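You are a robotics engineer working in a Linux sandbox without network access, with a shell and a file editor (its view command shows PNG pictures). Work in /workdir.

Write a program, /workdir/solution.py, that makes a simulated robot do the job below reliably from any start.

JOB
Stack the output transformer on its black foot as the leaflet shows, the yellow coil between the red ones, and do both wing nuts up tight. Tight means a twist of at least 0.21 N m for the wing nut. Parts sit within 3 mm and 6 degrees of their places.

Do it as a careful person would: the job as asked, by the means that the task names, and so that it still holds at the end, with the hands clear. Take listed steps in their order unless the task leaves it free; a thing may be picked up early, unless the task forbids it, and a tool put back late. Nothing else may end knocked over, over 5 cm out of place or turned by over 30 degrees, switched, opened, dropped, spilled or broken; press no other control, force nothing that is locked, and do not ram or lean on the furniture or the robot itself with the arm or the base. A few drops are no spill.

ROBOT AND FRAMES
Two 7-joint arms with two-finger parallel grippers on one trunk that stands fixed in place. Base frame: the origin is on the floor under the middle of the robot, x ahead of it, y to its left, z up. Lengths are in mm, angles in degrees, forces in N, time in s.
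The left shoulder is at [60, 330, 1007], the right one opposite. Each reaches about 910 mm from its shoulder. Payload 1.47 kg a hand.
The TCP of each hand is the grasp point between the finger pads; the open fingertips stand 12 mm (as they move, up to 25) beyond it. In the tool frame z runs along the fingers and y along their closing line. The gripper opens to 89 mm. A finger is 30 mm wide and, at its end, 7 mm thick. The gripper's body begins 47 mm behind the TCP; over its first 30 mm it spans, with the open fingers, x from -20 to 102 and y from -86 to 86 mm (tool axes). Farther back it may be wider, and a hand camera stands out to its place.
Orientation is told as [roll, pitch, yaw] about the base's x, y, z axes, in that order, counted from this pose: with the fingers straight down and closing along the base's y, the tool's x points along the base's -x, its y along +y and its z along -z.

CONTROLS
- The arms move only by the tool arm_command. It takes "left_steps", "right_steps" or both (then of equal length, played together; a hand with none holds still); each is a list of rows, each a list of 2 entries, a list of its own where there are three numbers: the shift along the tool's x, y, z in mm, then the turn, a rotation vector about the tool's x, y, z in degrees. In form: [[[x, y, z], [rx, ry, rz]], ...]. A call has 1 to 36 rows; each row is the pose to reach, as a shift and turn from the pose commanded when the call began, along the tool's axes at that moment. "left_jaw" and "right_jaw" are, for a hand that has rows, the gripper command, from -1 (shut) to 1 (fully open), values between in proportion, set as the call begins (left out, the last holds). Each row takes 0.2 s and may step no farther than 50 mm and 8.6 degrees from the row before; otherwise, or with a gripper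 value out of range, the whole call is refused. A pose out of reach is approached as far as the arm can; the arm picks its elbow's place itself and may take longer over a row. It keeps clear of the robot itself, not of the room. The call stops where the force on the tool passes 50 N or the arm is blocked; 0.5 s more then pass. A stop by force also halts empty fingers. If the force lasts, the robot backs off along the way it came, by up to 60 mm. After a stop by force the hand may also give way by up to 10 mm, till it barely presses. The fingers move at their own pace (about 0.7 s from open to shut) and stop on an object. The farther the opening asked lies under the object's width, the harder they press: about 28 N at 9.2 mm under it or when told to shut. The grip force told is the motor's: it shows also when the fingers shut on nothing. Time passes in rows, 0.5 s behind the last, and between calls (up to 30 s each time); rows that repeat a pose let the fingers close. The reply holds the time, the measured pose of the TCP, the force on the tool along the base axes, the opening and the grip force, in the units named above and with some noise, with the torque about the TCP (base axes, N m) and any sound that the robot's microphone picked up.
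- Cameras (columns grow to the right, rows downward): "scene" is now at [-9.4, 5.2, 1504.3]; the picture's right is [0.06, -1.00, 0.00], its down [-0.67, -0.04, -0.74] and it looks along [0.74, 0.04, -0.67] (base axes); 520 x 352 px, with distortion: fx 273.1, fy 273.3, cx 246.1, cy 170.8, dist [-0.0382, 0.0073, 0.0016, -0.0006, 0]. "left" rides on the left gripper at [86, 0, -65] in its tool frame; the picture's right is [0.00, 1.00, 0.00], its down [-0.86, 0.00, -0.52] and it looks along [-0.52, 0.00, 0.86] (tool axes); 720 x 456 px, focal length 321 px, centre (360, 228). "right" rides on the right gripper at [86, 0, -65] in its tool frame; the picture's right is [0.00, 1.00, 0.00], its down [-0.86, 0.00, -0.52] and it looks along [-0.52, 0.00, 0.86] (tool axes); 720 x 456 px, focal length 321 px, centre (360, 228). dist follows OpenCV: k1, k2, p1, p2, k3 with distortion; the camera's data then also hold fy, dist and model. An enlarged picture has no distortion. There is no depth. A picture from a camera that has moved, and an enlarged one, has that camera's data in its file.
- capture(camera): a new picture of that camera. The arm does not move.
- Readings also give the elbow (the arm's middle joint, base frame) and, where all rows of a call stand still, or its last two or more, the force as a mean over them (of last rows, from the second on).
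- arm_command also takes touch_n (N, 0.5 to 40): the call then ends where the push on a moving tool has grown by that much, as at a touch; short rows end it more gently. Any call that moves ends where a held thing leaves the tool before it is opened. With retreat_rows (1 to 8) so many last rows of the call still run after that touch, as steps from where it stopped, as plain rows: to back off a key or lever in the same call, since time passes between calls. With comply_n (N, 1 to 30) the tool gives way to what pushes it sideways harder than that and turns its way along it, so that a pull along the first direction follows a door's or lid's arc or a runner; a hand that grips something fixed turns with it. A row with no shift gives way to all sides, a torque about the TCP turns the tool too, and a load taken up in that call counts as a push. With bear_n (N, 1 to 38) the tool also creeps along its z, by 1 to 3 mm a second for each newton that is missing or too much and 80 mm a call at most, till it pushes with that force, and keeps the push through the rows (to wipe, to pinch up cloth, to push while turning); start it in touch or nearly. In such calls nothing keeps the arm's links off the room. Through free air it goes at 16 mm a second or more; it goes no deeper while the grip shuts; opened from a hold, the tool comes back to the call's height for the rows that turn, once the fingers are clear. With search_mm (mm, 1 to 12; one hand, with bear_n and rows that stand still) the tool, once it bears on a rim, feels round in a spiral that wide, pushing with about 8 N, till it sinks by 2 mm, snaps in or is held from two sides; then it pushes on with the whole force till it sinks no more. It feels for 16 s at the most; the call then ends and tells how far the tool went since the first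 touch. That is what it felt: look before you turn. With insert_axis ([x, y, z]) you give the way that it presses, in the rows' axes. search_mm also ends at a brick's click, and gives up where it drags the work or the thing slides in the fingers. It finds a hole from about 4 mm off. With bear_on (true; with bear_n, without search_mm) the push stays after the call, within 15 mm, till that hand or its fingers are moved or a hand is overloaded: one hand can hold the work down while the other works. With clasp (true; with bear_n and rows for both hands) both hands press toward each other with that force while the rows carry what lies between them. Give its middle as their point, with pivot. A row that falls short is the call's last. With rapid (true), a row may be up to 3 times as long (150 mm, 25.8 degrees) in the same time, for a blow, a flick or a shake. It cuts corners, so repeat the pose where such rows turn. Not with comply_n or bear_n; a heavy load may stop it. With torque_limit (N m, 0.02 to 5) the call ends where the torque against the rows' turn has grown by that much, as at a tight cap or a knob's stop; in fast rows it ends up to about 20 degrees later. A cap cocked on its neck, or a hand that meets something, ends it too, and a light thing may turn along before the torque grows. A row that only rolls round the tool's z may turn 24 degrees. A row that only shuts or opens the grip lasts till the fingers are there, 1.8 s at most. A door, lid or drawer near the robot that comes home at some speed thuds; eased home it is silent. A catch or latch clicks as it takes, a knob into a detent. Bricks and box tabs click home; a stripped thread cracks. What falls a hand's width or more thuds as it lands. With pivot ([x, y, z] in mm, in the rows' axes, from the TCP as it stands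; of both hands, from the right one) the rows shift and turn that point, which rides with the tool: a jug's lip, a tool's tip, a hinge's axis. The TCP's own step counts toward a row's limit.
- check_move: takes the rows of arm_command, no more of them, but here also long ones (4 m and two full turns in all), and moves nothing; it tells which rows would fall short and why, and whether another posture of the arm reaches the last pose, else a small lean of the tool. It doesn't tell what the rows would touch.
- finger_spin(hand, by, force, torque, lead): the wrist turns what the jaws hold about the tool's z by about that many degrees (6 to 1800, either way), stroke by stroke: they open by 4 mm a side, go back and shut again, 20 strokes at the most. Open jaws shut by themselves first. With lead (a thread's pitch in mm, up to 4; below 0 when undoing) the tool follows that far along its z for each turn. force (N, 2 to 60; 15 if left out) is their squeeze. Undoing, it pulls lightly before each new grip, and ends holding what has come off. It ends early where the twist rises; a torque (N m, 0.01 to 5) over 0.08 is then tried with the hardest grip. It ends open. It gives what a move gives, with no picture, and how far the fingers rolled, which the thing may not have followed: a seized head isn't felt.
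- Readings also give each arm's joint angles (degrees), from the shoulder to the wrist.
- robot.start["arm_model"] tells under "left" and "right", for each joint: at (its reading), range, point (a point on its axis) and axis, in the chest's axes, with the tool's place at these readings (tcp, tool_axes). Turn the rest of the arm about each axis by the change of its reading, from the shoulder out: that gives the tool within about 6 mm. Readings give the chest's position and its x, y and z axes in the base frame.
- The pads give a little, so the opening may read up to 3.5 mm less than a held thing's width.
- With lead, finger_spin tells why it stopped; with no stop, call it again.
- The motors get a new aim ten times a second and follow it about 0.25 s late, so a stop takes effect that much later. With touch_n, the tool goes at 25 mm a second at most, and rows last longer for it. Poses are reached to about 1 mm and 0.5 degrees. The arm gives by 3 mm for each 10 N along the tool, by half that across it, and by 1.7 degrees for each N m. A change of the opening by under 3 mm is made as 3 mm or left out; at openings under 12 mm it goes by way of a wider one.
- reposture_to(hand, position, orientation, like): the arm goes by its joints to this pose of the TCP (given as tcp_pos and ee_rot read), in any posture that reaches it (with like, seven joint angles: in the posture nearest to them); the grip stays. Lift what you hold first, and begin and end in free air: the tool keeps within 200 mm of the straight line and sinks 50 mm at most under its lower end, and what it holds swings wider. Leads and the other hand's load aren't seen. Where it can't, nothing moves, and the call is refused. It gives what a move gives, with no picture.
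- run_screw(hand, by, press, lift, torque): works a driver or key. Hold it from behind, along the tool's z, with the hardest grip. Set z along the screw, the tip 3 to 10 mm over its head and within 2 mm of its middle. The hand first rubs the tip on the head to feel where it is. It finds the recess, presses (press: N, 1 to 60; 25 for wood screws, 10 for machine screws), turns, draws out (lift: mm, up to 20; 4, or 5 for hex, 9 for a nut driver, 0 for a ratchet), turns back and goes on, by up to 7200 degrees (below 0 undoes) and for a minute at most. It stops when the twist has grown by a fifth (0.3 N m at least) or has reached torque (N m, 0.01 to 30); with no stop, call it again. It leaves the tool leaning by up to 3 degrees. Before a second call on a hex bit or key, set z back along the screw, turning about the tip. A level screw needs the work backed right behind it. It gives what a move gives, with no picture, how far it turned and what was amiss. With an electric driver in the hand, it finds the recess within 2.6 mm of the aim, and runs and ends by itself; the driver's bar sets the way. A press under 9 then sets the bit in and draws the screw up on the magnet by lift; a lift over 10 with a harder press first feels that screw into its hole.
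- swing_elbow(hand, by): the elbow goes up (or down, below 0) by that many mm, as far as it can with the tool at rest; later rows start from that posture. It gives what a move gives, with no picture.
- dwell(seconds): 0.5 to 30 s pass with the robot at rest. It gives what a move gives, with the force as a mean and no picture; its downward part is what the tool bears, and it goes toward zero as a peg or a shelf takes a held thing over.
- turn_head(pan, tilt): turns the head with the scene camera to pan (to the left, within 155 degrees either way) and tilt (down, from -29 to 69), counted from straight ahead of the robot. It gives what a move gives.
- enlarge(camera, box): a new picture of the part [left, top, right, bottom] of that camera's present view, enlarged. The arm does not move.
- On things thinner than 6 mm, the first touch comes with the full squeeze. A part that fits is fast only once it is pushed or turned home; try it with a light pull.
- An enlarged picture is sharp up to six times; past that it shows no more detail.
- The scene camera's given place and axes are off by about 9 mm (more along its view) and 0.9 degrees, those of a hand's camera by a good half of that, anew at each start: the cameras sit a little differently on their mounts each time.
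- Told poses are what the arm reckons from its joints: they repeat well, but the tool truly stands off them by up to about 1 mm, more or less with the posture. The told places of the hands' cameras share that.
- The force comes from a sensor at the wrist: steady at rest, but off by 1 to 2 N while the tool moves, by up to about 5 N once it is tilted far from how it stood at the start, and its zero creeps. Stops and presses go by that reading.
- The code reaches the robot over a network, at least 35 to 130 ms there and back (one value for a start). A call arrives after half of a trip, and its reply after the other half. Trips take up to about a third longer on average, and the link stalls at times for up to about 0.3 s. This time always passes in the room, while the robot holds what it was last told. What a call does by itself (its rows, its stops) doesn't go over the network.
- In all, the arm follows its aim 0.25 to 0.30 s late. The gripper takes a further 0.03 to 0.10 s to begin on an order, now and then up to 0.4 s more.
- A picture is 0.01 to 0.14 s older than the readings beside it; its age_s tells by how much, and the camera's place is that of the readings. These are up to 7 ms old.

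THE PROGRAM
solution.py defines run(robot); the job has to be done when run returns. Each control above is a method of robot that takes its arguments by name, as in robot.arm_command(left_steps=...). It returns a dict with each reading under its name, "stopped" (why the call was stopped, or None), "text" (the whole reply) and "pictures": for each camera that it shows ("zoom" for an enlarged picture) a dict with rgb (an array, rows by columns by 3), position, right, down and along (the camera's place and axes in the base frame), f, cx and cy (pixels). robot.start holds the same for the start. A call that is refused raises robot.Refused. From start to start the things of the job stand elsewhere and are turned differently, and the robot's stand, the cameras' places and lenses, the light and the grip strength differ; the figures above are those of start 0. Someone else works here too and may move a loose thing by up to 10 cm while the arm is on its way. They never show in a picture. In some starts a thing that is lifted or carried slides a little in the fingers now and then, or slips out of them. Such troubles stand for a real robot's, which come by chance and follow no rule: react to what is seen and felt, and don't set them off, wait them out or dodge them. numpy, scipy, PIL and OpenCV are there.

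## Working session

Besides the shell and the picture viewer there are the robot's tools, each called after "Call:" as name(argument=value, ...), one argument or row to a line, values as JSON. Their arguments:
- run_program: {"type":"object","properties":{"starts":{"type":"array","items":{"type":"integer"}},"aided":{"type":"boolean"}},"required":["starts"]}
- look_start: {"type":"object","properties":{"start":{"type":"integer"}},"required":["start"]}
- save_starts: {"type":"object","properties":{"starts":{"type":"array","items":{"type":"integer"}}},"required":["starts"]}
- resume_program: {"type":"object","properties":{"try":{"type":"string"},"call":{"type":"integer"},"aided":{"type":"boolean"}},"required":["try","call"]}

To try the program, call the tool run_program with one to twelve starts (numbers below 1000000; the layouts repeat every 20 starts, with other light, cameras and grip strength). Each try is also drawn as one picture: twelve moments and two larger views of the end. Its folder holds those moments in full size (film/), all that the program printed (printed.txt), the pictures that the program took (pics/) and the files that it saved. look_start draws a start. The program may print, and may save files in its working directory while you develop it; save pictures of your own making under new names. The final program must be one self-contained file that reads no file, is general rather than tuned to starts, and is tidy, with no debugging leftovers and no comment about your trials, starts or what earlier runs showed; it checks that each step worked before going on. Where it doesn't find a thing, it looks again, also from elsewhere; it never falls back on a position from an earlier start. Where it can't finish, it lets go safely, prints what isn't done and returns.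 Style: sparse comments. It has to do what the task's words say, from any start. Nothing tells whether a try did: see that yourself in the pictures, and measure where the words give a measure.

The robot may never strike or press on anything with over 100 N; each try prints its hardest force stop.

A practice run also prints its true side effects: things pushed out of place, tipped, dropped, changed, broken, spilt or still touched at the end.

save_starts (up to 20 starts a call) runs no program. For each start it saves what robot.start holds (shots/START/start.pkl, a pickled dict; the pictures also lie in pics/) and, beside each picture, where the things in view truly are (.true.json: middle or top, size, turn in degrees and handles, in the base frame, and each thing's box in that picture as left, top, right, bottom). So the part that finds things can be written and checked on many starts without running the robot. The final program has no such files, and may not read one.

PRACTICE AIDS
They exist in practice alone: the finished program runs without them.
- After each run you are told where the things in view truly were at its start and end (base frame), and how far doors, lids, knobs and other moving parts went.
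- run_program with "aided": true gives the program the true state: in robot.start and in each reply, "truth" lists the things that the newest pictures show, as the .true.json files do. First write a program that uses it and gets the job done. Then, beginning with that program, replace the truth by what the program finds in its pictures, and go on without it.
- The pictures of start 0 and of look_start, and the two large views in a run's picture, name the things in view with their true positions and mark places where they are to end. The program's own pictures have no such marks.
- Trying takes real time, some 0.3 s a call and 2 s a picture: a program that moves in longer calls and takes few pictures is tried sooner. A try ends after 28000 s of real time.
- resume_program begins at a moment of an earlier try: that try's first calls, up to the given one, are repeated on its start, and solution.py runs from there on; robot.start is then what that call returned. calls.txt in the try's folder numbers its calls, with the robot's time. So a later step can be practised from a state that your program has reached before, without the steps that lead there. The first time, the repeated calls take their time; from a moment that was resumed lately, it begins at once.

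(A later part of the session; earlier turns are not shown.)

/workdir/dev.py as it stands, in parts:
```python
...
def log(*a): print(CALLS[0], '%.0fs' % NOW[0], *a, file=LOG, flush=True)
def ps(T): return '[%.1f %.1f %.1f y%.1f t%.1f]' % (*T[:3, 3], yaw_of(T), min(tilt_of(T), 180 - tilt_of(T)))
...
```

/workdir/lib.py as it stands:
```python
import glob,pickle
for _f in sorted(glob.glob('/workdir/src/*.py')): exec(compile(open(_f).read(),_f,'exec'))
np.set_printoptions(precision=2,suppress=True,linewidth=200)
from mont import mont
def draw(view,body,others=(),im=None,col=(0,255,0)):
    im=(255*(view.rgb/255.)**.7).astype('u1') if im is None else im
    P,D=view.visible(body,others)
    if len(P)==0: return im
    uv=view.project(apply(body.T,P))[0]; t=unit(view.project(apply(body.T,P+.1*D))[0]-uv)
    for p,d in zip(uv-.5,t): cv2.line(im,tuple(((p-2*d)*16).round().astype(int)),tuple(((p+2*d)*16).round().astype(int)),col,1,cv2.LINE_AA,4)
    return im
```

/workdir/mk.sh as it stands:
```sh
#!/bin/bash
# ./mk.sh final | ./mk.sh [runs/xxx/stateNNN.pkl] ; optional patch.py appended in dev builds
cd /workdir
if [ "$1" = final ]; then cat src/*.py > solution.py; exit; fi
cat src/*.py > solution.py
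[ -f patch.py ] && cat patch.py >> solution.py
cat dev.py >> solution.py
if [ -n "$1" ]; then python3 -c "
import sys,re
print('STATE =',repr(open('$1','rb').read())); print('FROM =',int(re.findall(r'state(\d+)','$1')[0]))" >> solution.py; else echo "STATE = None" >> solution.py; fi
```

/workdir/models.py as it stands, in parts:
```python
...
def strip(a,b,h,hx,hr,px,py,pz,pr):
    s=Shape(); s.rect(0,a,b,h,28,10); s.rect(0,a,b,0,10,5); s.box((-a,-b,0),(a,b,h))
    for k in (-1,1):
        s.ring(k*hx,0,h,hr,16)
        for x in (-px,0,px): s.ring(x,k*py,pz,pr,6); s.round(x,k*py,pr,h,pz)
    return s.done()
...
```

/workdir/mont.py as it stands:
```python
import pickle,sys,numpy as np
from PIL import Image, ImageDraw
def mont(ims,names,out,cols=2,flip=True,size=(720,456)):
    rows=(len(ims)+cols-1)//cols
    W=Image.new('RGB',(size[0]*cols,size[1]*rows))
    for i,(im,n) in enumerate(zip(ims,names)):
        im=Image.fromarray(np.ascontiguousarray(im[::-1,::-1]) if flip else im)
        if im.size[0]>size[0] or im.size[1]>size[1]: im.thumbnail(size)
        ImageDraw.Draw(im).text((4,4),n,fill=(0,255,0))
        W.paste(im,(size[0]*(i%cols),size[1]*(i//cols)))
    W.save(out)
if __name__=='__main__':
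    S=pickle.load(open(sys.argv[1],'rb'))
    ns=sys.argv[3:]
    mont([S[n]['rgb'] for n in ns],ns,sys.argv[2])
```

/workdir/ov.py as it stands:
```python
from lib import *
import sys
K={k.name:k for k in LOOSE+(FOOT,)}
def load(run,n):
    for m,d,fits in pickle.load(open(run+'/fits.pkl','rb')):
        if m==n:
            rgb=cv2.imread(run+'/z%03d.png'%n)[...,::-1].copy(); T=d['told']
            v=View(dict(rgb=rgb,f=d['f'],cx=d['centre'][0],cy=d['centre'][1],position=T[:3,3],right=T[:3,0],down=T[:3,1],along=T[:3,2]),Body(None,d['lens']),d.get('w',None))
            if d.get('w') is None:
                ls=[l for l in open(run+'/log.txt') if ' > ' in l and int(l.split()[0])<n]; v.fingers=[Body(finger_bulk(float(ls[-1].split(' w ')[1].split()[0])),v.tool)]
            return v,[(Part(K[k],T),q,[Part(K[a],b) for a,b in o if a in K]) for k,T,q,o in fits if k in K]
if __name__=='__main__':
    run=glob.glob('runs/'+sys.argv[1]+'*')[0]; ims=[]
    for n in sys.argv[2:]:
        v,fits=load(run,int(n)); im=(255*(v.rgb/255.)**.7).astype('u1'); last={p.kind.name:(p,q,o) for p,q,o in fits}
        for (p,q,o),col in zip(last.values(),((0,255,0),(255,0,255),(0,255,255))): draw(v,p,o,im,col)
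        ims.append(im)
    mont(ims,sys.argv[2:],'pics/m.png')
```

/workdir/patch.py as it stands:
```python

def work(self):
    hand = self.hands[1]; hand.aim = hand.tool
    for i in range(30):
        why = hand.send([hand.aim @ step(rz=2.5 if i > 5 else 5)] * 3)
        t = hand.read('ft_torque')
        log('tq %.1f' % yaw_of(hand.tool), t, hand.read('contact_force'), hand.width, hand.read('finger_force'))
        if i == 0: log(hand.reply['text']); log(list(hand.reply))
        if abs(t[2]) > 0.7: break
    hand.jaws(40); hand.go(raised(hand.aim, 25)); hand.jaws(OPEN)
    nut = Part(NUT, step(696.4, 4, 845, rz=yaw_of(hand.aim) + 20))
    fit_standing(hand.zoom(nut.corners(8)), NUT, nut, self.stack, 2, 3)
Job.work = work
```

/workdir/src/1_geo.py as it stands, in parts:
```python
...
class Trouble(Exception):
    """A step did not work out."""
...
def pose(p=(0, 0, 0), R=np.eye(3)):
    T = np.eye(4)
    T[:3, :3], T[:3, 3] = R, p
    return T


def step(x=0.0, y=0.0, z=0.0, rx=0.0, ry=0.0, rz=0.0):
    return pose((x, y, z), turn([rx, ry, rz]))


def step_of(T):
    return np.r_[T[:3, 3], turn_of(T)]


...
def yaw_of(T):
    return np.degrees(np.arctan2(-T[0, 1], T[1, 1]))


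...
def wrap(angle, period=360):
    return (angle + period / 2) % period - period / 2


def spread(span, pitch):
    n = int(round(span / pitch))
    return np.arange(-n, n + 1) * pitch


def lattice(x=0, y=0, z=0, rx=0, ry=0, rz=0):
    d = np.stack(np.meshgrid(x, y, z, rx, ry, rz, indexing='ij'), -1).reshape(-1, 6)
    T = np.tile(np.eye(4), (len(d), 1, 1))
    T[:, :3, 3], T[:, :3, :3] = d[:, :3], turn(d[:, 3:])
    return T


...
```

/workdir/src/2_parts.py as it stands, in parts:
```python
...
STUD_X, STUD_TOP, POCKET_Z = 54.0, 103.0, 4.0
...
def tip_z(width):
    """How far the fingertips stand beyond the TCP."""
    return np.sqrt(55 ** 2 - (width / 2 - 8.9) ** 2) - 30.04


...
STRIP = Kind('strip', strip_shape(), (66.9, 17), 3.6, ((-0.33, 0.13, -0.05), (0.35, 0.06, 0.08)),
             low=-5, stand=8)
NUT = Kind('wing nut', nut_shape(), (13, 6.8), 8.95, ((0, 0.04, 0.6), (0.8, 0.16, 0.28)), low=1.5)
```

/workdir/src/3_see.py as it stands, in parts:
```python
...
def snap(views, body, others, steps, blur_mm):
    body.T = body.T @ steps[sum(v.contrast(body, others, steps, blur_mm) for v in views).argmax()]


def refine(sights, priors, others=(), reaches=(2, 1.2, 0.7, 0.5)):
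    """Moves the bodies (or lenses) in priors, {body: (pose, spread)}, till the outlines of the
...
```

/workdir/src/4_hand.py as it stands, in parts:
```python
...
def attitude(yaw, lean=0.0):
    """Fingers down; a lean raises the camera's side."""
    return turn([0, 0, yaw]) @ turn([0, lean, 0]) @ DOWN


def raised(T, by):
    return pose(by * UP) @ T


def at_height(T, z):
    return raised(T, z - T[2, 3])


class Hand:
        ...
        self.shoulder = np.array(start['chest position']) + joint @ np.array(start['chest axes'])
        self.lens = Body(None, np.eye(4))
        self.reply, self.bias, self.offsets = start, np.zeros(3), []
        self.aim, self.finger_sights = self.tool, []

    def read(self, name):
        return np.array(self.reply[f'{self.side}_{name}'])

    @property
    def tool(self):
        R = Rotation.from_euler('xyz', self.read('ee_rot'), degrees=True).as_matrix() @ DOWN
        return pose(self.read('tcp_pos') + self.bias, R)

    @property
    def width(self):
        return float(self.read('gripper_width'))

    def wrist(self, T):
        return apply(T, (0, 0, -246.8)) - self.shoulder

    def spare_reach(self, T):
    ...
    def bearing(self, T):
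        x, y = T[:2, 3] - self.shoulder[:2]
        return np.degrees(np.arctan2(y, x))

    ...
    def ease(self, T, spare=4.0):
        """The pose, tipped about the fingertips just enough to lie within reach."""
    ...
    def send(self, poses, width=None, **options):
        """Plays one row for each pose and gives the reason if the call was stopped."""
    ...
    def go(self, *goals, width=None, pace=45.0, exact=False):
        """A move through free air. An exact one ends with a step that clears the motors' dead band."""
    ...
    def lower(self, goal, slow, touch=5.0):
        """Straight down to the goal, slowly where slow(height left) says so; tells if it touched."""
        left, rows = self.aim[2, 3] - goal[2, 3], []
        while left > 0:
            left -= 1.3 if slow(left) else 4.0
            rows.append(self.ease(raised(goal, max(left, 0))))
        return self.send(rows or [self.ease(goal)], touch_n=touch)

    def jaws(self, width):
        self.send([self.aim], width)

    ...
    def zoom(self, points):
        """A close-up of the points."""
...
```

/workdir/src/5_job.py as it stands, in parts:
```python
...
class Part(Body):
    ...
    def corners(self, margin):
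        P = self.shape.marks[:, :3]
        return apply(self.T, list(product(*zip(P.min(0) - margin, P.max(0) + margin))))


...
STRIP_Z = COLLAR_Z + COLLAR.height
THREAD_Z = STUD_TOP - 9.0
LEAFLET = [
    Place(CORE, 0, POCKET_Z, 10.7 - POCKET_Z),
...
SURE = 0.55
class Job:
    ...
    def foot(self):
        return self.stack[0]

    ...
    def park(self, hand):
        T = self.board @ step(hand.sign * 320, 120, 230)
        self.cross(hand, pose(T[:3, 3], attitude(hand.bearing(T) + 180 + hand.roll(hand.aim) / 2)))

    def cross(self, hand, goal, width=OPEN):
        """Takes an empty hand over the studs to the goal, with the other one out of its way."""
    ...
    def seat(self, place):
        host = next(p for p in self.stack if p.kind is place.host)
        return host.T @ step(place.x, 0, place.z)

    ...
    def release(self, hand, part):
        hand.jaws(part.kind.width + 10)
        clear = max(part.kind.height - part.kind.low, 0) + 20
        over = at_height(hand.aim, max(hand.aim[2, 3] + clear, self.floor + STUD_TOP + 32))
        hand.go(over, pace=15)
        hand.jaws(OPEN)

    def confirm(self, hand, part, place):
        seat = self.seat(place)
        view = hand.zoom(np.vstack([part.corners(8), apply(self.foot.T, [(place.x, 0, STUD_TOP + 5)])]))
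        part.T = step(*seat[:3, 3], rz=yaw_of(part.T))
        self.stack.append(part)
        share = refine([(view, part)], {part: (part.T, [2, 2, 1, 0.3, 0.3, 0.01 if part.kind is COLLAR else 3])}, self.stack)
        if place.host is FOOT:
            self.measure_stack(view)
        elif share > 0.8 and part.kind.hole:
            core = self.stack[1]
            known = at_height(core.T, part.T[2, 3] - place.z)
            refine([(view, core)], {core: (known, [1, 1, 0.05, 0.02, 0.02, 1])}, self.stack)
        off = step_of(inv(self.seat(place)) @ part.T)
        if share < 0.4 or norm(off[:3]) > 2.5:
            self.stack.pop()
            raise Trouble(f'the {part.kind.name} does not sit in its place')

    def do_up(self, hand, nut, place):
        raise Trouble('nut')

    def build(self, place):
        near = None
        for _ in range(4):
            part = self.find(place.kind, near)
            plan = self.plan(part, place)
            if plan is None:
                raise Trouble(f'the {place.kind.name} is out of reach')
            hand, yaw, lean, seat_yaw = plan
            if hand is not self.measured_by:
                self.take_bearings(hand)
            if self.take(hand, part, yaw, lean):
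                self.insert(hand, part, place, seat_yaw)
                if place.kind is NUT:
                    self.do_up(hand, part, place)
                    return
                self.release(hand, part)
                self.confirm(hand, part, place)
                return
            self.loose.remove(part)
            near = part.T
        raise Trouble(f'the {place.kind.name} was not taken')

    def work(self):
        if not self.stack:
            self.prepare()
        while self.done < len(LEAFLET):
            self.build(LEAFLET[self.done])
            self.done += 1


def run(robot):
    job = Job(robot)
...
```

```bash
cd /workdir
python3 - <<'EOF'
s=open('src/5_job.py').read()
a=s.index("    def do_up(self"); b=s.index("    def build(self")
s=s[:a]+'''    # ---- the wing nuts

    def nut_grip(self, hand, nut, roll):
        """The tool round a nut's hub, at this roll of the wrist."""
        tips = max(nut.T[2, 3] + 2, self.foot.T[2, 3] + NUT_Z + 3.5)
        T = at_height(self.seat(nut.place), tips + tip_z(NUT.width))
        return hand.ease(pose(T[:3, 3], attitude(hand.bearing(T) + 180)), 7) @ step(rz=-roll)

    def straddle(self, hand, nut, middle):
        """Looks how the wings stand and sets the fingers beside them; gives the wrist's roll."""
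        roll = middle + wrap(hand.roll(nut.T) - middle, 180)
        self.cross(hand, raised(self.nut_grip(hand, nut, roll), 32))
        view = hand.zoom(nut.corners(9))
        nut.T = step(*self.seat(nut.place)[:2, 3], nut.T[2, 3], rz=yaw_of(nut.T))
        snap([view], nut, self.stack, lattice(spread(1, 1), spread(1, 1), spread(3, 1), rz=spread(90, 5)), 0.7)
        prior = step(*self.seat(nut.place)[:2, 3], nut.T[2, 3], rz=yaw_of(nut.T))
        if refine([(view, nut)], {nut: (prior, [0.3, 0.3, 2, 0.3, 0.3, 10])}, self.stack) < SURE:
            raise Trouble('a wing nut was not seen on its stud')
        roll = middle + wrap(hand.roll(nut.T) - middle, 180)
        grip = self.nut_grip(hand, nut, roll)
        hand.go(raised(grip, 20), raised(grip, 18), width=WINGS_FREE)
        if hand.lower(grip, lambda left: False, 6):
            raise Trouble('the fingers met something at a wing nut')
        return roll

    def twist(self, hand, nut, by, pace, limit, press=0.0):
        """Grips a nut and turns it on, till the twist reaches the limit; gives twist and angle."""
        zero, start, turned, twist = hand.twist, hand.aim, 0.0, 0.0
        hand.jaws(0)
        if not -4 < hand.width - NUT.width < 3:
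            raise Trouble('a wing nut was not gripped')
        angles = np.linspace(0, by, int(np.ceil(by / pace)) + 1)[1:]
        for i in range(0, len(angles), 36):
            rows = [start @ step(z=press + PITCH * a / 360, rz=a) for a in angles[i:i + 36]]
            why = hand.send(rows, torque_limit=max(limit - twist, 0.05))
            twist = hand.twist - zero
            if why:
                break
        turned = (yaw_of(start) - yaw_of(hand.tool) + 90) % 360 - 90
        nut.T = step(*nut.T[:2, 3], nut.T[2, 3] - PITCH * turned / 360, rz=yaw_of(hand.tool))
        hand.jaws(WINGS_FREE)
        if why:
            hand.aim = hand.tool
        return twist, turned

    def run_down(self, hand, nut):
        """Half turns, till the nut is just short of the strip."""
        roll = self.straddle(hand, nut, 20)
        for stroke in range(20):
            twist, _ = self.twist(hand, nut, roll + 90, 22.5, 0.12, press=1.0 * (stroke < 2))
            if twist > 0.1 or nut.T[2, 3] - self.foot.T[2, 3] < NUT_Z + 1:
                return
            roll = 90
            hand.send([self.nut_grip(hand, nut, r) for r in spread(90, 22.5)])

    def tighten(self, hand):
        nuts = [p for p in self.stack if p.kind is NUT]
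        for k in range(5):
            for nut in nuts:
                roll = self.straddle(hand, nut, 70)
                log('before', ps(nut.T))
                for i in range(1):
                    log('TW', self.twist(hand, nut, min(roll + 160, 140), 4, 0.4))

'''+s[b:]
s=s.replace('''                if place.kind is NUT:
                    self.do_up(hand, part, place)
                    return
                self.release(hand, part)
                self.confirm(hand, part, place)
''','''                self.release(hand, part)
                self.confirm(hand, part, place)
                if place.kind is NUT:
                    self.run_down(hand, part)
''').replace('''            self.done += 1
''','''            self.done += 1
        self.tighten(self.active)
        self.park(self.active)
''').replace("        self.stack.append(part)\n","        part.place = place\n        self.stack.append(part)\n").replace("THREAD_Z = STUD_TOP - 9.0\n","NUT_Z = STRIP_Z + STRIP.height + 0.7\nTHREAD_Z = STUD_TOP - 9.0\nPITCH, WINGS_FREE = 1.0, 40.0\n")
open('src/5_job.py','w').write(s)
s=open('src/4_hand.py').read()
s=s.replace('''    def wrist(self''','''    @property
    def twist(self):
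        return float(self.read('ft_torque')[2])

    def wrist(self''')
open('src/4_hand.py','w').write(s)
EOF
rm patch.py; ./mk.sh runs/013_start1/state158.pkl
```

```text
(no output)
```

Call:
resume_program(
  try="runs/013_start1",
  call=158,
)

```text
start 1: the program ran to its end; ended at 660 s after 217 calls; force stops 0; side effects: none; picture: runs/018_start1/film.png
truly, at the start (base frame, mm): three-legged iron core middle [756.0, 170.0, 782.0], turned -90.0 degrees; red coil middle [706.0, 305.0, 763.0], turned -90.0 degrees; yellow coil middle [788.0, 305.0, 763.0], turned -90.0 degrees; red coil middle [624.0, 305.0, 763.0], turned -90.0 degrees; iron bar middle [656.0, 170.0, 771.0], turned -90.0 degrees; steel clamp channel middle [711.0, -260.0, 768.0], turned -90.0 degrees; terminal strip middle [781.0, -260.0, 770.0], turned -90.0 degrees; white collar middle [641.0, -230.0, 764.0], turned -90.0 degrees; white collar middle [641.0, -290.0, 764.0], turned -90.0 degrees; wing nut middle [691.0, -410.0, 766.0], turned -20.0 degrees; wing nut middle [771.0, -410.0, 766.0], turned 10.0 degrees; teal t-shirt middle [684.0, 491.0, 789.0], its own corners (two of the hem, then the upper outer ends) [[692.0, 398.0, 748.0], [665.0, 502.0, 747.0], [813.0, 411.0, 757.0], [624.0, 422.0, 746.0]], the middle of its top edge [716.0, 602.0, 750.0], 12% lying open
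truly, at the end (base frame, mm): three-legged iron core middle [695.0, -51.0, 786.0], turned -91.0 degrees; red coil middle [695.0, -51.0, 780.0], turned -91.0 degrees; yellow coil middle [695.0, -51.0, 792.0], turned -91.0 degrees; red coil middle [695.0, -51.0, 804.0], turned -91.0 degrees; iron bar middle [695.0, -51.0, 818.0], turned -91.0 degrees; steel clamp channel middle [696.0, -51.0, 821.0], turned -91.0 degrees; terminal strip middle [696.0, -50.0, 846.0], turned -91.0 degrees; wing nut middle [697.0, 4.0, 854.0], turned -62.0 degrees; wing nut middle [695.0, -104.0, 854.0], turned 29.0 degrees; teal t-shirt middle [684.0, 491.0, 789.0], its own corners (two of the hem, then the upper outer ends) [[692.0, 398.0, 748.0], [665.0, 502.0, 747.0], [813.0, 411.0, 757.0], [624.0, 422.0, 746.0]], the middle of its top edge [716.0, 602.0, 750.0], 12% lying open; folded teal t-shirt middle [707.0, -633.0, 774.0], turned -89.0 degrees; folded teal t-shirt middle [713.0, -628.0, 754.0], turned -91.0 degrees; transformer foot middle [696.0, -50.0, 808.0], turned -91.0 degrees; transformer board middle [686.0, -50.0, 758.0], turned -90.0 degrees
```

```bash
cd /workdir; grep -E 'torque_limit|TW|before|fit wing|TROUBLE|BUILD|Error' runs/018_start1/log.txt | cut -c1-190
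```

```text
158 0s BUILD 9 wing nut 
160 295s      fit wing nut [691.7 -410.1 757.4 y158.9 t0.0] 0.88 z160
166 306s      fit wing nut [696.4 3.5 874.7 y-148.7 t0.4] 0.77 z166
166 306s      fit wing nut [692.2 1.3 870.4 y-149.4 t3.4] 0.73 z166
172 314s      fit wing nut [696.7 3.8 851.4 y-149.8 t0.1] 0.90 z172
174 315s      fit wing nut [696.9 3.9 852.1 y-149.7 t0.0] 0.87 z174
178 321s    > r 5 {'torque_limit': 0.12} [695.0, 3.3, 878.6] [-2.9, -0.4, 117.7] F [1.0, 3.1, 0.3] Tz 0.04 w 13.7 
182 328s    > r 8 {'torque_limit': 0.12} [695.1, 3.6, 877.7] [-2.7, 0.0, 117.8] F [0.9, 3.1, 0.0] Tz 0.04 w 13.7 
186 336s    > r 8 {'torque_limit': 0.12} [695.0, 3.7, 877.3] [-2.8, -0.3, 117.8] F [0.4, 3.3, 0.3] Tz 0.03 w 13.7 
190 342s    > r 8 {'torque_limit': 0.12} [695.1, 3.4, 877.1] [-2.8, -0.3, 117.7] F [-0.4, 2.5, 0.1] Tz 0.04 w 13.7 
194 349s    > r 8 {'torque_limit': 0.12} [694.9, 2.9, 876.9] [-2.7, -0.2, 117.8] F [-0.2, 1.6, 0.1] Tz 0.03 w 13.3 
198 357s    > r 8 {'torque_limit': 0.12} [694.8, 4.4, 875.6] [-2.5, -0.2, 117.8] F [-1.5, 3.3, -0.2] Tz 0.04 w 13.3 
202 364s    > r 8 {'torque_limit': 0.12} [694.9, 4.2, 875.3] [-2.5, 0.1, 117.7] F [-2.0, 1.7, -0.3] Tz 0.03 w 13.3 
206 371s    > r 8 {'torque_limit': 0.12} [695.1, 3.9, 875.5] [-2.5, 0.1, 117.7] F [-1.2, 2.1, -0.1] Tz 0.04 w 13.3 
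210 378s    > r 8 {'torque_limit': 0.12} [695.0, 4.0, 874.8] [-2.5, -0.1, 117.6] F [-1.3, 2.3, -0.1] Tz 0.04 w 13.3 
214 385s    > r 8 {'torque_limit': 0.12} [694.6, 4.2, 873.8] [-2.4, 0.0, 117.7] F [-1.2, 2.4, -0.2] Tz -0.01 w 13.3 
218 392s    > r 8 {'torque_limit': 0.12} [694.4, 4.7, 874.4] [-2.5, 0.0, 117.8] F [-1.4, 2.4, 1.7] Tz 0.03 w 12.7 
222 399s    > r 8 {'torque_limit': 0.12} [694.8, 4.1, 873.3] [-2.5, 0.0, 117.9] F [-0.7, 2.7, -0.2] Tz 0.03 w 12.7 
226 406s    > r 8 {'torque_limit': 0.12} [694.9, 4.2, 873.1] [-2.4, 0.1, 117.9] F [-2.6, 1.7, 0.1] Tz 0.05 w 13.3 
227 407s BUILD 10 wing nut 
230 413s      fit wing nut [771.9 -410.1 757.4 y-170.2 t0.0] 0.86 z230
236 424s      fit wing nut [697.3 -105.3 873.7 y-149.6 t0.5] 0.75 z236
236 424s      fit wing nut [697.9 -104.8 876.4 y-150.5 t20.2] 0.64 z236
240 429s      fit wing nut [697.6 -104.9 874.0 y-149.9 t0.1] 0.78 z240
240 429s      fit wing nut [696.8 -105.4 875.6 y-149.8 t23.0] 0.67 z240
246 437s      fit wing nut [696.8 -104.0 851.4 y-150.2 t0.0] 0.85 z246
248 438s      fit wing nut [696.6 -104.0 850.8 y-150.1 t0.1] 0.85 z248
252 444s    > r 5 {'torque_limit': 0.12} [696.0, -104.3, 877.9] [-0.3, -0.1, 109.5] F [-0.8, -0.2, 2.3] Tz 0.0 w 13.7 
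256 451s    > r 8 {'torque_limit': 0.12} [695.8, -103.8, 876.9] [-0.1, 0.0, 109.7] F [-0.5, 2.0, 2.0] Tz 0.03 w 13.7 
260 458s    > r 8 {'torque_limit': 0.12} [695.9, -103.5, 876.9] [-0.2, -0.1, 109.4] F [-0.5, 1.8, -0.2] Tz 0.03 w 13.7 
264 465s    > r 8 {'torque_limit': 0.12} [695.7, -103.7, 875.8] [0.1, -0.4, 109.8] F [-0.5, 1.4, 0.1] Tz -0.01 w 13.7 
268 473s    > r 8 {'torque_limit': 0.12} [696.0, -104.1, 875.8] [-0.3, -0.3, 109.6] F [0.6, 2.0, 0.3] Tz -0.02 w 13.7 
272 480s    > r 8 {'torque_limit': 0.12} [696.0, -104.3, 875.6] [-0.1, -0.2, 109.8] F [0.6, 1.0, 0.4] Tz 0.02 w 13.7 
276 486s    > r 8 {'torque_limit': 0.12} [695.9, -104.0, 875.0] [-0.2, 0.0, 109.7] F [0.2, 2.1, 0.0] Tz -0.04 w 13.7 
280 493s    > r 8 {'torque_limit': 0.12} [695.9, -103.9, 874.4] [0.0, 0.0, 109.5] F [0.1, 1.6, 0.0] Tz -0.03 w 13.7 
284 500s    > r 8 {'torque_limit': 0.12} [696.0, -104.7, 875.2] [-0.4, -0.2, 109.3] F [0.0, 0.2, 2.7] Tz 0.03 w 13.7 
288 507s    > r 8 {'torque_limit': 0.12} [695.8, -104.1, 872.9] [-0.2, -0.4, 109.5] F [0.1, 1.6, 0.0] Tz 0.02 w 13.7 
292 514s    > r 8 {'torque_limit': 0.12} [696.1, -104.1, 873.0] [-0.1, -0.1, 109.9] F [0.1, 2.0, 0.4] Tz 0.04 w 13.7 
296 524s      fit wing nut [696.6 3.8 845.2 y136.8 t0.0] 0.90 z296
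298 527s before [696.6 3.8 845.2 y136.8 t0.0]
300 531s    > r 35 {'torque_limit': 0.4} [695.0, 3.3, 873.9] [2.6, 0.4, -73.1] F [0.6, 0.5, 1.2] Tz 0.06 w 13.3 stopped in row 9 (right hand): the torque grew by the amount asked; the comman
301 532s TW (0.06, np.float64(29.91299307064685))
304 536s      fit wing nut [696.5 -104.0 846.6 y111.1 t0.0] 0.88 z304
306 539s before [696.5 -104.0 846.6 y111.1 t0.0]
308 548s    > r 35 {'torque_limit': 0.4} [696.8, -104.7, 873.2] [0.1, 0.1, 151.3] F [-0.2, -3.3, 0.4] Tz 0.07 w 12.7 
309 549s TW (0.07, np.float64(139.83509318311982))
312 556s      fit wing nut [696.4 3.9 845.2 y-54.2 t0.0] 0.91 z312
314 559s before [696.4 3.9 845.2 y-54.2 t0.0]
316 562s    > r 35 {'torque_limit': 0.4} [695.4, 3.1, 873.0] [2.4, 0.5, -74.7] F [0.8, 0.5, 0.4] Tz -0.15 w 13.3 stopped in row 7 (right hand): the torque grew by the amount asked; the comma
317 563s TW (-0.15, np.float64(20.51001789150412))
320 567s      fit wing nut [696.4 -104.4 846.3 y168.5 t0.0] 0.86 z320
322 571s before [696.4 -104.4 846.3 y168.5 t0.0]
324 579s    > r 35 {'torque_limit': 0.4} [696.0, -104.3, 873.2] [0.0, -0.2, -151.1] F [-0.6, -3.1, 0.6] Tz 0.16 w 12.7 
325 580s TW (0.15, np.float64(139.67591375195963))
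328 586s      fit wing nut [696.8 4.0 844.6 y-57.8 t0.0] 0.90 z328
330 589s before [696.8 4.0 844.6 y-57.8 t0.0]
332 592s    > r 35 {'torque_limit': 0.4} [695.4, 4.1, 873.3] [2.4, 0.7, -78.2] F [0.2, 0.2, 0.2] Tz -0.09 w 13.3 stopped in row 7 (right hand): the torque grew by the amount asked; the comma
333 593s TW (-0.09, np.float64(20.45040111714067))
336 597s      fit wing nut [696.6 -104.0 845.0 y-133.4 t0.0] 0.86 z336
338 600s before [696.6 -104.0 845.0 y-133.4 t0.0]
340 605s    > r 35 {'torque_limit': 0.4} [696.1, -103.9, 873.1] [0.1, 0.2, -170.1] F [-0.7, -0.3, 0.7] Tz 0.14 w 13.3 stopped in row 11 (right hand): the torque grew by the amount asked; the
341 606s TW (0.13, np.float64(36.729128203627255))
344 612s      fit wing nut [697.2 4.1 845.3 y-59.9 t0.1] 0.93 z344
346 615s before [697.2 4.1 845.3 y-59.9 t0.1]
348 618s    > r 35 {'torque_limit': 0.4} [696.0, 3.0, 873.4] [2.0, 0.8, -79.5] F [1.7, 1.7, 0.5] Tz 0.06 w 13.3 stopped in row 7 (right hand): the torque grew by the amount asked; the comman
349 619s TW (0.06, np.float64(19.644008161665226))
352 624s      fit wing nut [696.5 -103.9 845.8 y-151.1 t0.1] 0.84 z352
354 627s before [696.5 -103.9 845.8 y-151.1 t0.1]
356 630s    > r 35 {'torque_limit': 0.4} [696.1, -104.0, 873.8] [0.3, 0.1, -170.7] F [0.6, -0.3, -0.1] Tz 0.18 w 13.3 stopped in row 7 (right hand): the torque grew by the amount asked; the 
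357 631s TW (0.18, np.float64(19.548116619873184))
360 636s      fit wing nut [697.1 4.1 844.9 y-61.3 t0.1] 0.93 z360
362 640s before [697.1 4.1 844.9 y-61.3 t0.1]
364 643s    > r 35 {'torque_limit': 0.4} [695.8, 3.3, 872.9] [2.3, 0.7, -80.6] F [0.3, 0.5, 0.5] Tz 0.03 w 13.3 stopped in row 7 (right hand): the torque grew by the amount asked; the comman
365 644s TW (0.04, np.float64(19.34610297893589))
368 650s      fit wing nut [696.5 -103.9 845.6 y-151.5 t0.1] 0.86 z368
370 653s before [696.5 -103.9 845.6 y-151.5 t0.1]
372 656s    > r 35 {'torque_limit': 0.4} [696.0, -103.9, 874.3] [0.2, 0.0, -170.4] F [0.1, -0.2, 0.3] Tz 0.15 w 13.3 stopped in row 7 (right hand): the torque grew by the amount asked; the c
373 657s TW (0.15, np.float64(18.840302835567684))
```

```bash
cd /workdir; grep ' > ' runs/018_start1/log.txt | sed 's/.* w [0-9.]* *//' | cut -c1-90 | sort | uniq -c | sort -rn | head -5; sed -n '/BUILD 5/,/BUILD 8/p' runs/013_start1/log.txt | cut -c1-175 | grep -v "jaw': [01]" | head -75
```

```text
    188 
      6 stopped in row 7 (right hand): the torque grew by the amount asked; the commanded pose is 
      1 stopped in row 9 (right hand): the torque grew by the amount asked; the commanded pose is 
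      1 stopped in row 9 (right hand): the force on the tool changed by as much as was asked; the 
      1 stopped in row 7 (right hand): the force on the tool changed by as much as was asked; the 
89 172s BUILD 5 channel 
89 172s   plan right (180, 0, 180)
92 177s      fit foot [697.2 -49.9 757.4 y90.0 t0.0] 0.81 z092
94 180s      fit channel [712.0 -260.1 763.2 y90.0 t0.0] 0.86 z094
96 184s    > r 4 {'touch_n': 6} [712.6, -259.8, 788.6] [0.3, 0.1, -90.4] F [-0.3, 0.5, 0.2] Tz 0.02 w 47.2 
97 186s    > r 1 {'right_jaw': -1.0} [712.4, -259.9, 788.4] [0.3, 0.1, -90.4] F [0.0, 0.3, 0.4] Tz 0.01 w 32.8 
98 187s    > r 3  [712.2, -260.1, 793.8] [0.3, 0.1, -90.4] F [-0.2, 0.1, -1.6] Tz 0.0 w 32.8 
99 192s    > r 22  [698.8, -49.2, 894.8] [0.6, 0.2, -90.5] F [0.0, 0.2, -1.2] Tz 0.0 w 32.8 
100 192s      fit channel [699.0 -49.2 869.6 y-90.4 t0.2] 0.37 z100
100 192s      fit channel [699.3 -49.7 868.1 y-90.5 t0.2] 0.60 z100
100 192s      fit foot [697.2 -49.9 757.4 y89.9 t0.0] 0.05 z100
100 192s   held [  0.81  -0.37 -26.58  -0.45  -0.28   0.06]
101 194s    > r 4  [697.7, -49.2, 890.8] [0.6, 0.2, -90.3] F [-0.2, 0.2, -1.3] Tz 0.0 w 32.8 
102 196s    > r 19 {'touch_n': 5.0} [698.3, -49.0, 877.5] [0.6, 0.2, -90.3] F [-0.5, -0.2, 0.1] Tz -0.01 w 32.8 stopped in row 10 (right hand): the force on the tool changed b
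103 198s    > r 4  [696.9, -49.1, 896.0] [0.6, 0.2, -90.3] F [-0.1, -0.4, -2.0] Tz 0.0 w 32.8 
104 198s      fit channel [698.2 -49.3 869.3 y-90.4 t0.2] 0.77 z104
104 198s      fit channel [698.1 -49.4 869.2 y-90.3 t0.2] 0.78 z104
104 198s      fit foot [697.4 -49.9 757.4 y89.8 t0.0] 0.15 z104
104 198s   held [  0.8   -0.1  -26.56  -0.47  -0.29  -0.02]
105 199s    > r 4  [695.2, -49.4, 890.2] [0.5, 0.7, -90.3] F [-0.4, 0.3, -1.4] Tz 0.0 w 32.8 
106 203s    > r 19 {'touch_n': 5.0} [695.9, -49.1, 859.6] [0.5, 0.7, -90.3] F [-0.3, -0.5, -1.3] Tz 0.01 w 32.8 stopped in row 14 (right hand): the force on the tool changed b
107 208s    > r 5 {'bear_n': 6, 'search_mm': 3, 'insert_axis': [-0.01, -0.01, 1.0]} [696.3, -50.6, 842.1] [0.2, 0.3, -89.9] F [-0.1, 0.0, 0.3] Tz 0.01 w 32.8 the right tool we
108 209s    > r 1 {'right_jaw': -0.03} [696.3, -50.6, 842.0] [0.2, 0.3, -89.9] F [0.1, -0.2, 0.0] Tz 0.01 w 42.4 
109 210s    > r 4  [695.9, -50.3, 892.8] [0.3, 0.3, -89.9] F [-0.3, 0.2, 0.0] Tz -0.01 w 42.4 
111 212s      fit channel [697.0 -50.3 815.9 y-90.0 t0.1] 0.86 z111
111 212s      fit foot [696.7 -49.8 757.4 y89.9 t0.0] 0.98 z111
111 212s   seat off [  -0.4     0.36    0.83   -0.11   -0.01 -179.81]
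111 212s BUILD 6 collar 
111 212s   plan right (90, 4, 120)
113 216s      fit collar [641.4 -289.8 757.3 y89.9 t0.0] 0.94 z113
114 217s    > r 4 {'right_jaw': -0.33} [638.9, -290.2, 800.4] [0.1, 4.0, 179.9] F [-0.3, -0.2, 0.3] Tz 0.0 w 29.6 
115 219s    > r 4 {'touch_n': 6} [638.9, -290.1, 784.7] [0.1, 4.0, 179.9] F [-0.2, -0.4, -0.2] Tz 0.01 w 29.6 
116 220s    > r 1 {'right_jaw': -1.0} [638.9, -290.1, 784.7] [0.1, 4.0, 179.9] F [-0.3, -0.2, -0.2] Tz 0.01 w 16.0 
117 221s    > r 3  [638.9, -289.9, 791.0] [0.1, 4.1, 179.9] F [0.1, -0.4, -0.5] Tz 0.0 w 16.0 
118 226s    > r 21  [694.1, 3.7, 901.9] [0.1, 4.3, -150.0] F [-0.3, 0.0, 0.0] Tz -0.01 w 16.0 
119 226s      fit collar [696.6 4.8 874.4 y-150.0 t0.3] 0.79 z119
119 226s      fit collar [696.5 4.7 874.2 y-150.0 t0.5] 0.81 z119
119 226s      fit foot [696.7 -49.8 757.4 y89.9 t0.0] 0.70 z119
119 226s   held [  0.34  -0.07 -27.5   -0.16  -3.92  -0.02]
120 228s    > r 4  [693.8, 2.9, 890.3] [0.1, 4.1, -150.0] F [-0.4, -0.2, -0.1] Tz 0.0 w 16.0 
121 232s    > r 16 {'touch_n': 5.0} [694.4, 3.3, 854.8] [0.1, 4.1, -150.0] F [-0.5, -0.4, 0.9] Tz 0.0 w 16.0 stopped in row 16 (right hand): the force on the tool changed by a
122 233s    > r 1 {'right_jaw': -0.42} [694.4, 3.3, 854.6] [0.1, 4.1, -150.0] F [-0.3, -0.4, 0.2] Tz 0.0 w 26.0 
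123 234s    > r 3  [693.7, 3.8, 891.8] [0.1, 4.0, -150.0] F [-0.2, 0.0, -0.5] Tz 0.0 w 26.0 
125 235s      fit collar [696.5 4.4 827.2 y-150.0 t0.0] 0.97 z125
125 235s      fit foot [696.7 -49.7 757.4 y89.9 t0.0] 0.60 z125
125 235s   seat off [  0.2    0.25   0.38  -0.    -0.   120.05]
125 235s BUILD 7 collar 
125 235s   plan right (90, 0, 120)
127 239s      fit collar [641.6 -230.3 757.3 y89.9 t0.0] 0.94 z127
128 241s    > r 4 {'right_jaw': -0.33} [639.8, -230.8, 800.9] [0.1, 0.0, 179.8] F [0.0, 0.0, -0.1] Tz 0.0 w 29.6 
129 242s    > r 4 {'touch_n': 6} [640.1, -230.8, 784.7] [0.1, 0.0, 179.8] F [-0.1, -0.1, 0.2] Tz 0.0 w 29.6 
130 244s    > r 1 {'right_jaw': -1.0} [640.0, -230.9, 784.8] [0.1, 0.0, 179.8] F [-0.3, -0.1, 0.2] Tz 0.0 w 16.0 
131 245s    > r 3  [640.3, -230.9, 792.0] [0.1, 0.0, 179.8] F [0.2, 0.1, -0.4] Tz 0.0 w 16.0 
132 248s    > r 15  [695.5, -104.7, 902.2] [0.4, -0.1, -150.1] F [-0.3, -0.1, 0.0] Tz 0.01 w 16.0 
133 248s      fit collar [696.5 -104.5 874.8 y-150.0 t0.1] 0.82 z133
133 248s      fit collar [696.8 -104.3 875.0 y-150.0 t0.7] 0.79 z133
133 248s      fit foot [696.7 -49.6 757.3 y90.0 t0.0] 0.80 z133
133 248s   held [ -0.09  -0.01 -27.22  -0.39   0.04   0.13]
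134 250s    > r 4  [695.6, -103.7, 890.8] [0.4, -0.2, -150.1] F [0.1, 0.0, -0.3] Tz 0.0 w 16.0 
135 252s    > r 16 {'touch_n': 5.0} [696.2, -103.8, 886.0] [0.4, -0.3, -150.2] F [-0.3, -0.2, -0.4] Tz 0.0 w 16.0 stopped in row 8 (right hand): the force on the tool changed 
136 254s    > r 4  [695.9, -103.6, 902.1] [0.4, -0.2, -150.2] F [0.2, -0.1, -0.6] Tz 0.0 w 16.0 
137 254s      fit collar [696.9 -103.6 874.8 y-150.1 t0.2] 0.86 z137
137 254s      fit collar [697.0 -103.6 874.9 y-150.1 t0.3] 0.84 z137
137 254s      fit foot [696.9 -49.9 757.3 y90.1 t0.0] 0.85 z137
137 254s   held [ -0.04  -0.02 -27.22  -0.62   0.06   0.16]
138 255s    > r 4  [695.0, -103.5, 890.4] [0.6, 0.3, -150.2] F [-0.3, -0.2, -0.4] Tz 0.0 w 16.0 
139 258s    > r 16 {'touch_n': 5.0} [695.3, -103.6, 869.1] [0.6, 0.3, -150.2] F [0.0, -0.2, 0.4] Tz 0.0 w 16.0 stopped in row 12 (right hand): the force on the tool changed by
140 264s    > r 5 {'bear_n': 6, 'search_mm': 3, 'insert_axis': [-0.01, -0.01, 1.0]} [695.3, -104.7, 854.4] [0.7, 0.9, -150.2] F [-0.2, 0.0, 1.3] Tz 0.0 w 16.0 the right tool w
141 265s    > r 1 {'right_jaw': -0.42} [695.2, -104.7, 854.2] [0.7, 0.9, -150.2] F [-0.1, -0.1, 0.0] Tz 0.0 w 26.0 
142 266s    > r 3  [695.2, -104.8, 892.1] [0.7, 1.0, -150.1] F [0.0, -0.1, -0.3] Tz 0.0 w 26.0 
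144 268s      fit collar [696.7 -104.4 827.1 y-150.0 t0.0] 0.97 z144
144 268s      fit foot [696.9 -49.7 757.3 y90.2 t0.0] 0.60 z144
144 268s   seat off [ -0.51   0.34   0.26   0.01   0.01 119.82]
144 268s BUILD 8 strip 
```

```bash
cd /workdir; cut -c1-170 runs/013_start2/log.txt | grep -v "jaw': [01]" | head -100
```

```text
5 17s    > l 0  [684.0, 142.1, 1005.1] [0.1, 22.3, -179.4] F [0.2, -1.4, -0.1] Tz 0.09 w 88.8 
6 18s    > l 1  [683.0, 141.8, 1005.2] [0.1, 21.8, -179.4] F [-0.2, -1.3, -0.4] Tz 0.07 w 88.8 
8 18s      fit - [682.8 141.4 1004.8 y-179.5 t21.7] 1.00 z008
10 18s      fit foot [695.3 -49.8 756.0 y89.9 t0.0] 0.61 z010
11 33s    > r 0  [660.9, -249.8, 996.5] [0.0, 22.1, 179.7] F [0.4, -0.1, 0.7] Tz 0.01 w 88.8 
12 34s    > r 1  [660.0, -249.8, 996.0] [0.0, 22.1, -179.7] F [0.5, 0.0, 0.5] Tz 0.0 w 88.8 
14 34s      fit - [659.8 -250.1 996.3 y-179.8 t22.0] 1.00 z014
15 34s BUILD 0 core cor1.21 yel1.36 bar1.43 bar0.76 cha1.32 col1.09 col1.13 str1.31 win1.04
15 34s   plan left (0, 12, 0)
18 47s      fit foot [695.5 -50.0 756.0 y90.1 t0.0] 0.77 z018
20 51s      fit core [755.0 169.3 755.7 y89.9 t0.0] 0.92 z020
21 53s    > l 4 {'left_jaw': -0.11} [753.6, 171.4, 837.3] [0.2, 12.0, 89.9] F [0.3, 0.1, -0.1] Tz 0.0 w 39.3 
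22 56s    > l 12 {'touch_n': 6} [753.5, 171.2, 797.8] [0.2, 12.0, 89.9] F [0.1, 0.0, -0.1] Tz 0.0 w 39.3 
23 57s    > l 1 {'left_jaw': -1.0} [753.9, 171.4, 798.8] [0.1, 12.0, 90.0] F [2.4, 0.6, 0.0] Tz 0.02 w 24.9 
24 58s    > l 3  [753.9, 171.2, 798.8] [0.2, 11.9, 89.9] F [4.9, 0.8, -6.4] Tz -0.03 w 24.9 
25 63s    > l 20  [693.1, -47.7, 817.9] [0.4, 12.0, 90.1] F [0.4, 0.3, -5.8] Tz -0.01 w 24.9 
26 63s      fit core [693.9 -50.1 774.7 y90.1 t0.2] 0.60 z026
26 63s      fit core [693.8 -48.2 774.0 y89.7 t1.3] 0.57 z026
26 63s      fit foot [695.0 -50.6 755.9 y90.4 t0.0] 0.56 z026
26 63s   held [  7.42  -1.59 -42.11  -0.3  -11.89   0.09]
27 64s    > l 4  [692.4, -48.5, 811.9] [0.5, 11.9, 90.3] F [0.7, 0.1, -5.8] Tz -0.03 w 24.9 
28 66s    > l 10 {'touch_n': 5.0} [692.3, -48.6, 811.7] [0.6, 12.0, 90.3] F [0.8, 0.4, -3.7] Tz -0.01 w 24.9 stopped in row 5 (left hand): the force on the tool changed b
29 67s    > l 2  [692.1, -49.4, 818.6] [0.5, 11.9, 90.3] F [0.5, 0.1, -5.6] Tz -0.02 w 24.9 
30 67s      fit core [693.0 -51.2 775.5 y90.2 t0.0] 0.57 z030
30 67s      fit core [693.0 -50.4 775.5 y90.1 t0.7] 0.60 z030
30 67s      fit foot [694.8 -50.6 756.0 y90.5 t0.0] 0.64 z030
30 67s   held [  7.56  -1.78 -42.38  -0.56 -11.77   0.1 ]
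31 69s    > l 4  [693.5, -49.2, 812.9] [0.5, 11.4, 90.3] F [0.5, 0.0, -5.5] Tz -0.02 w 24.9 
32 72s    > l 10 {'touch_n': 5.0} [694.4, -48.3, 803.0] [0.4, 11.7, 90.2] F [2.1, 0.2, -3.9] Tz -0.01 w 24.9 stopped in row 10 (left hand): the force on the tool changed 
33 73s    > l 1 {'left_jaw': -0.2} [693.4, -49.4, 803.1] [0.4, 11.7, 90.7] F [0.5, 0.0, -0.2] Tz -0.01 w 35.7 
34 75s    > l 6  [693.4, -49.1, 891.6] [-0.8, 12.3, 90.3] F [0.5, -0.1, 0.0] Tz -0.01 w 35.7 
36 76s      fit core [693.6 -50.9 760.1 y90.4 t0.1] 0.81 z036
36 76s      fit foot [694.3 -50.8 755.9 y90.6 t0.0] 0.43 z036
36 76s   seat off [-0.26  1.17  0.18  0.01  0.05 -0.15]
36 76s BUILD 1 red coil 
43 87s      fit red coil [623.0 304.6 755.7 y90.0 t0.0] 0.88 z043
44 87s      fit red coil [705.0 304.6 755.6 y90.0 t0.0] 0.87 z044
45 87s      fit red coil [664.5 305.0 756.1 y89.3 t0.0] 0.15 z045
46 87s      fit red coil [583.0 316.9 755.8 y-90.0 t0.0] 0.54 z046
47 87s      fit red coil [746.4 304.4 756.0 y90.1 t0.0] 0.29 z047
47 87s   plan left (0, 12, 0)
49 93s      fit red coil [622.8 304.2 756.1 y89.9 t0.0] 0.96 z049
51 96s    > l 6 {'touch_n': 6} [620.2, 306.4, 782.8] [0.2, 12.0, 90.2] F [0.5, 0.0, -0.1] Tz -0.01 w 67.5 
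52 98s    > l 1 {'left_jaw': -1.0} [620.4, 306.7, 783.5] [-0.1, 12.0, 90.2] F [2.8, -0.1, 2.4] Tz 0.0 w 54.0 
53 99s    > l 3  [619.9, 307.0, 788.1] [-0.1, 12.0, 90.2] F [0.5, -0.2, -1.0] Tz -0.02 w 54.0 
54 104s    > l 22  [690.0, -49.5, 847.5] [-0.1, 12.1, 90.8] F [0.5, 0.2, -0.7] Tz -0.01 w 54.0 
55 104s      fit red coil [692.5 -52.7 820.1 y90.6 t0.1] 0.35 z055
55 104s      fit red coil [692.2 -58.6 823.7 y90.8 t4.0] 0.73 z055
55 104s      fit core [693.4 -51.1 760.1 y90.6 t0.1] 0.15 z055
55 104s   held [ -3.06  -2.48 -24.44   0.    -8.03  -0.05]
56 106s    > l 4  [690.5, -45.4, 843.9] [0.1, 7.7, 90.9] F [0.5, -0.2, -0.8] Tz 0.0 w 54.0 
57 106s      fit red coil [692.7 -52.1 819.7 y90.9 t0.4] 0.69 z057
57 106s      fit red coil [692.7 -52.0 819.7 y90.8 t0.6] 0.68 z057
57 106s      fit core [693.6 -50.6 760.2 y90.6 t0.1] 0.90 z057
57 106s   held [ -2.87  -2.44 -24.66  -0.07  -7.99   0.04]
58 108s    > l 4  [691.7, -45.8, 843.5] [0.2, 8.3, 90.8] F [-0.8, 0.2, 5.5] Tz -0.02 w 54.0 
59 110s    > l 18 {'touch_n': 5.0} [691.2, -45.6, 841.1] [0.1, 8.5, 90.9] F [0.8, -0.4, 0.8] Tz -0.02 w 54.0 stopped in row 6 (left hand): the force on the tool changed b
60 110s    > l 1  [690.3, -45.1, 844.1] [0.1, 7.9, 90.8] F [0.5, -0.1, -0.6] Tz 0.0 w 54.0 
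61 110s      fit red coil [692.3 -51.9 819.7 y91.0 t0.1] 0.45 z061
61 110s      fit red coil [692.5 -52.9 821.0 y91.0 t3.9] 0.75 z061
61 110s      fit core [693.9 -50.8 760.2 y90.7 t0.1] 0.75 z061
61 110s   held [ -3.95  -2.38 -23.53  -0.07  -3.9    0.17]
62 112s    > l 4  [690.3, -44.1, 843.4] [-1.7, 4.6, 90.4] F [0.4, -0.2, -0.8] Tz 0.0 w 54.0 
63 112s      fit red coil [693.0 -50.3 820.1 y90.5 t1.8] 0.73 z063
63 112s      fit red coil [692.9 -49.9 819.7 y90.7 t1.8] 0.78 z063
63 112s      fit core [693.8 -50.7 760.2 y90.6 t0.1] 0.85 z063
63 112s   held [ -3.85  -2.4  -23.63  -0.09  -3.84   0.04]
64 114s    > l 4  [690.7, -44.4, 842.8] [-1.8, 4.6, 90.3] F [-1.3, -0.2, 4.6] Tz -0.03 w 54.0 
65 115s    > l 18 {'touch_n': 5.0} [691.0, -44.8, 842.4] [-1.6, 4.6, 90.2] F [0.6, -0.6, 0.4] Tz 0.0 w 54.0 stopped in row 5 (left hand): the force on the tool changed by
66 132s    > l 5 {'bear_n': 6, 'search_mm': 3, 'insert_axis': [-0.08, 0.03, 1.0]} [692.7, -46.2, 842.1] [-1.6, 4.7, 90.5] F [0.4, -0.2, 5.5] Tz -0.01 w 54.0 the left tool
67 133s    > l 1  [692.6, -47.3, 841.9] [-2.1, 4.9, 90.5] F [0.5, -0.1, 3.7] Tz 0.02 w 54.0 
68 133s      fit red coil [695.5 -53.5 818.3 y90.5 t2.5] 0.74 z068
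68 133s      fit red coil [695.6 -56.5 821.4 y90.6 t4.1] 0.73 z068
68 133s      fit core [694.0 -50.8 760.2 y90.6 t0.1] 0.75 z068
68 133s   held [ -3.67  -2.29 -23.74  -0.1   -3.58  -0.14]
69 135s    > l 4  [692.5, -46.9, 841.8] [-1.9, 5.2, 90.5] F [0.0, -0.7, 9.5] Tz 0.0 w 54.0 
70 137s    > l 18 {'touch_n': 5.0} [692.2, -46.3, 841.9] [-1.8, 5.0, 90.6] F [0.4, -0.4, 1.6] Tz -0.01 w 54.0 stopped in row 5 (left hand): the force on the tool changed 
71 152s    > l 5 {'bear_n': 6, 'search_mm': 3, 'insert_axis': [-0.09, 0.03, 1.0]} [691.6, -50.9, 806.0] [-6.2, 4.4, 89.0] F [1.2, -0.4, 1.1] Tz 0.12 w 54.0 the left tool 
72 154s    > l 8  [691.8, -50.6, 844.1] [-6.5, 4.6, 88.9] F [0.3, -0.4, -1.1] Tz 0.01 w 54.0 
73 154s      fit red coil [696.7 -57.3 820.6 y90.0 t6.6] 0.56 z073
73 154s      fit red coil [697.9 -46.2 809.5 y89.3 t8.9] 0.39 z073
73 154s      fit core [694.0 -50.8 760.2 y90.6 t0.1] 0.45 z073
73 154s   held [ -4.18  -2.89 -23.87  -0.21  -3.38   0.71]
74 156s    > l 4  [690.7, -44.3, 843.8] [-2.2, 4.7, 89.4] F [0.1, -0.4, 0.3] Tz 0.0 w 54.0 
75 156s      fit red coil [694.2 -51.0 820.1 y90.3 t2.8] 0.55 z075
75 156s      fit red coil [694.2 -51.6 820.0 y90.8 t3.8] 0.70 z075
75 156s      fit core [694.3 -50.9 760.2 y90.6 t0.1] 0.85 z075
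75 156s   held [ -4.77  -2.98 -23.88  -0.46  -1.74   1.29]
76 158s    > l 4  [690.9, -44.1, 844.2] [-2.9, 3.7, 89.0] F [0.3, -0.2, 0.3] Tz 0.01 w 54.0 
77 158s      fit red coil [694.7 -51.1 820.5 y90.7 t3.9] 0.77 z077
77 158s      fit red coil [694.7 -51.5 820.9 y90.9 t4.1] 0.75 z077
77 158s      fit core [694.3 -51.1 760.2 y90.5 t0.1] 0.84 z077
77 158s   held [ -4.81  -3.09 -23.83  -0.66  -1.64   1.55]
78 160s    > l 4  [690.6, -44.2, 844.0] [-2.8, 3.6, 88.4] F [0.4, -0.6, -0.3] Tz 0.01 w 54.0 
79 161s    > l 4  [691.4, -44.3, 842.8] [-3.0, 4.0, 88.6] F [-1.1, 1.0, 5.6] Tz -0.02 w 54.0 
80 163s    > l 18 {'touch_n': 5.0} [691.4, -44.4, 842.9] [-2.9, 3.8, 88.6] F [0.6, -0.3, 0.5] Tz 0.01 w 54.0 stopped in row 5 (left hand): the force on the tool changed b
81 166s    > l 5 {'bear_n': 6, 'search_mm': 3, 'insert_axis': [-0.07, 0.05, 1.0]} [685.9, -46.5, 842.5] [-2.8, 3.3, 88.6] F [-1.4, -0.8, 0.1] Tz 0.03 w 13.2 the left tool
82 167s    > l 1  [686.5, -45.9, 844.3] [-2.8, 3.3, 88.6] F [-1.7, -0.1, -0.7] Tz 0.01 w 13.2 
82 167s TROUBLE in insert the red coil does not go in
82 167s TROUBLE in build the red coil does not go in
```

```bash
cd /workdir; python3 ov.py 013_start2 18 26 49 57; python3 -c "
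from lib import *
for r in ('013_start2','013_start1','013_start4'):
  L=None
  for n,d,f in pickle.load(open('runs/%s/fits.pkl'%r,'rb')):
    if L is None or abs(d['lens']-L).max()>1e-6: L=d['lens']; print(r,n,step_of(L))
"
```

```text
013_start2 8 [ 0.43 -2.24  1.32 -0.07  0.17  0.36]
013_start2 14 [-0.5   3.44  3.94 -0.06 -0.04  0.32]
013_start2 18 [ 0.13 -2.18  1.29 -0.03  0.3   0.33]
013_start1 9 [-1.05 -1.43 -6.74  0.    0.09 -0.11]
013_start1 15 [ 0.45 -2.74  5.92  0.1  -0.11 -0.02]
013_start1 19 [-0.81 -1.29 -6.78  0.08 -0.01 -0.09]
013_start1 92 [ 0.29 -2.76  5.93  0.08 -0.03 -0.04]
013_start4 9 [ 4.35  0.06  3.45 -0.07  0.15  0.65]
013_start4 15 [-4.02  1.31 -3.19 -0.07 -0.2   0.04]
013_start4 19 [ 4.76 -0.06  3.52 -0.15 -0.03  0.7 ]
013_start4 92 [-4.05  1.4  -3.22 -0.02 -0.18  0.04]
```

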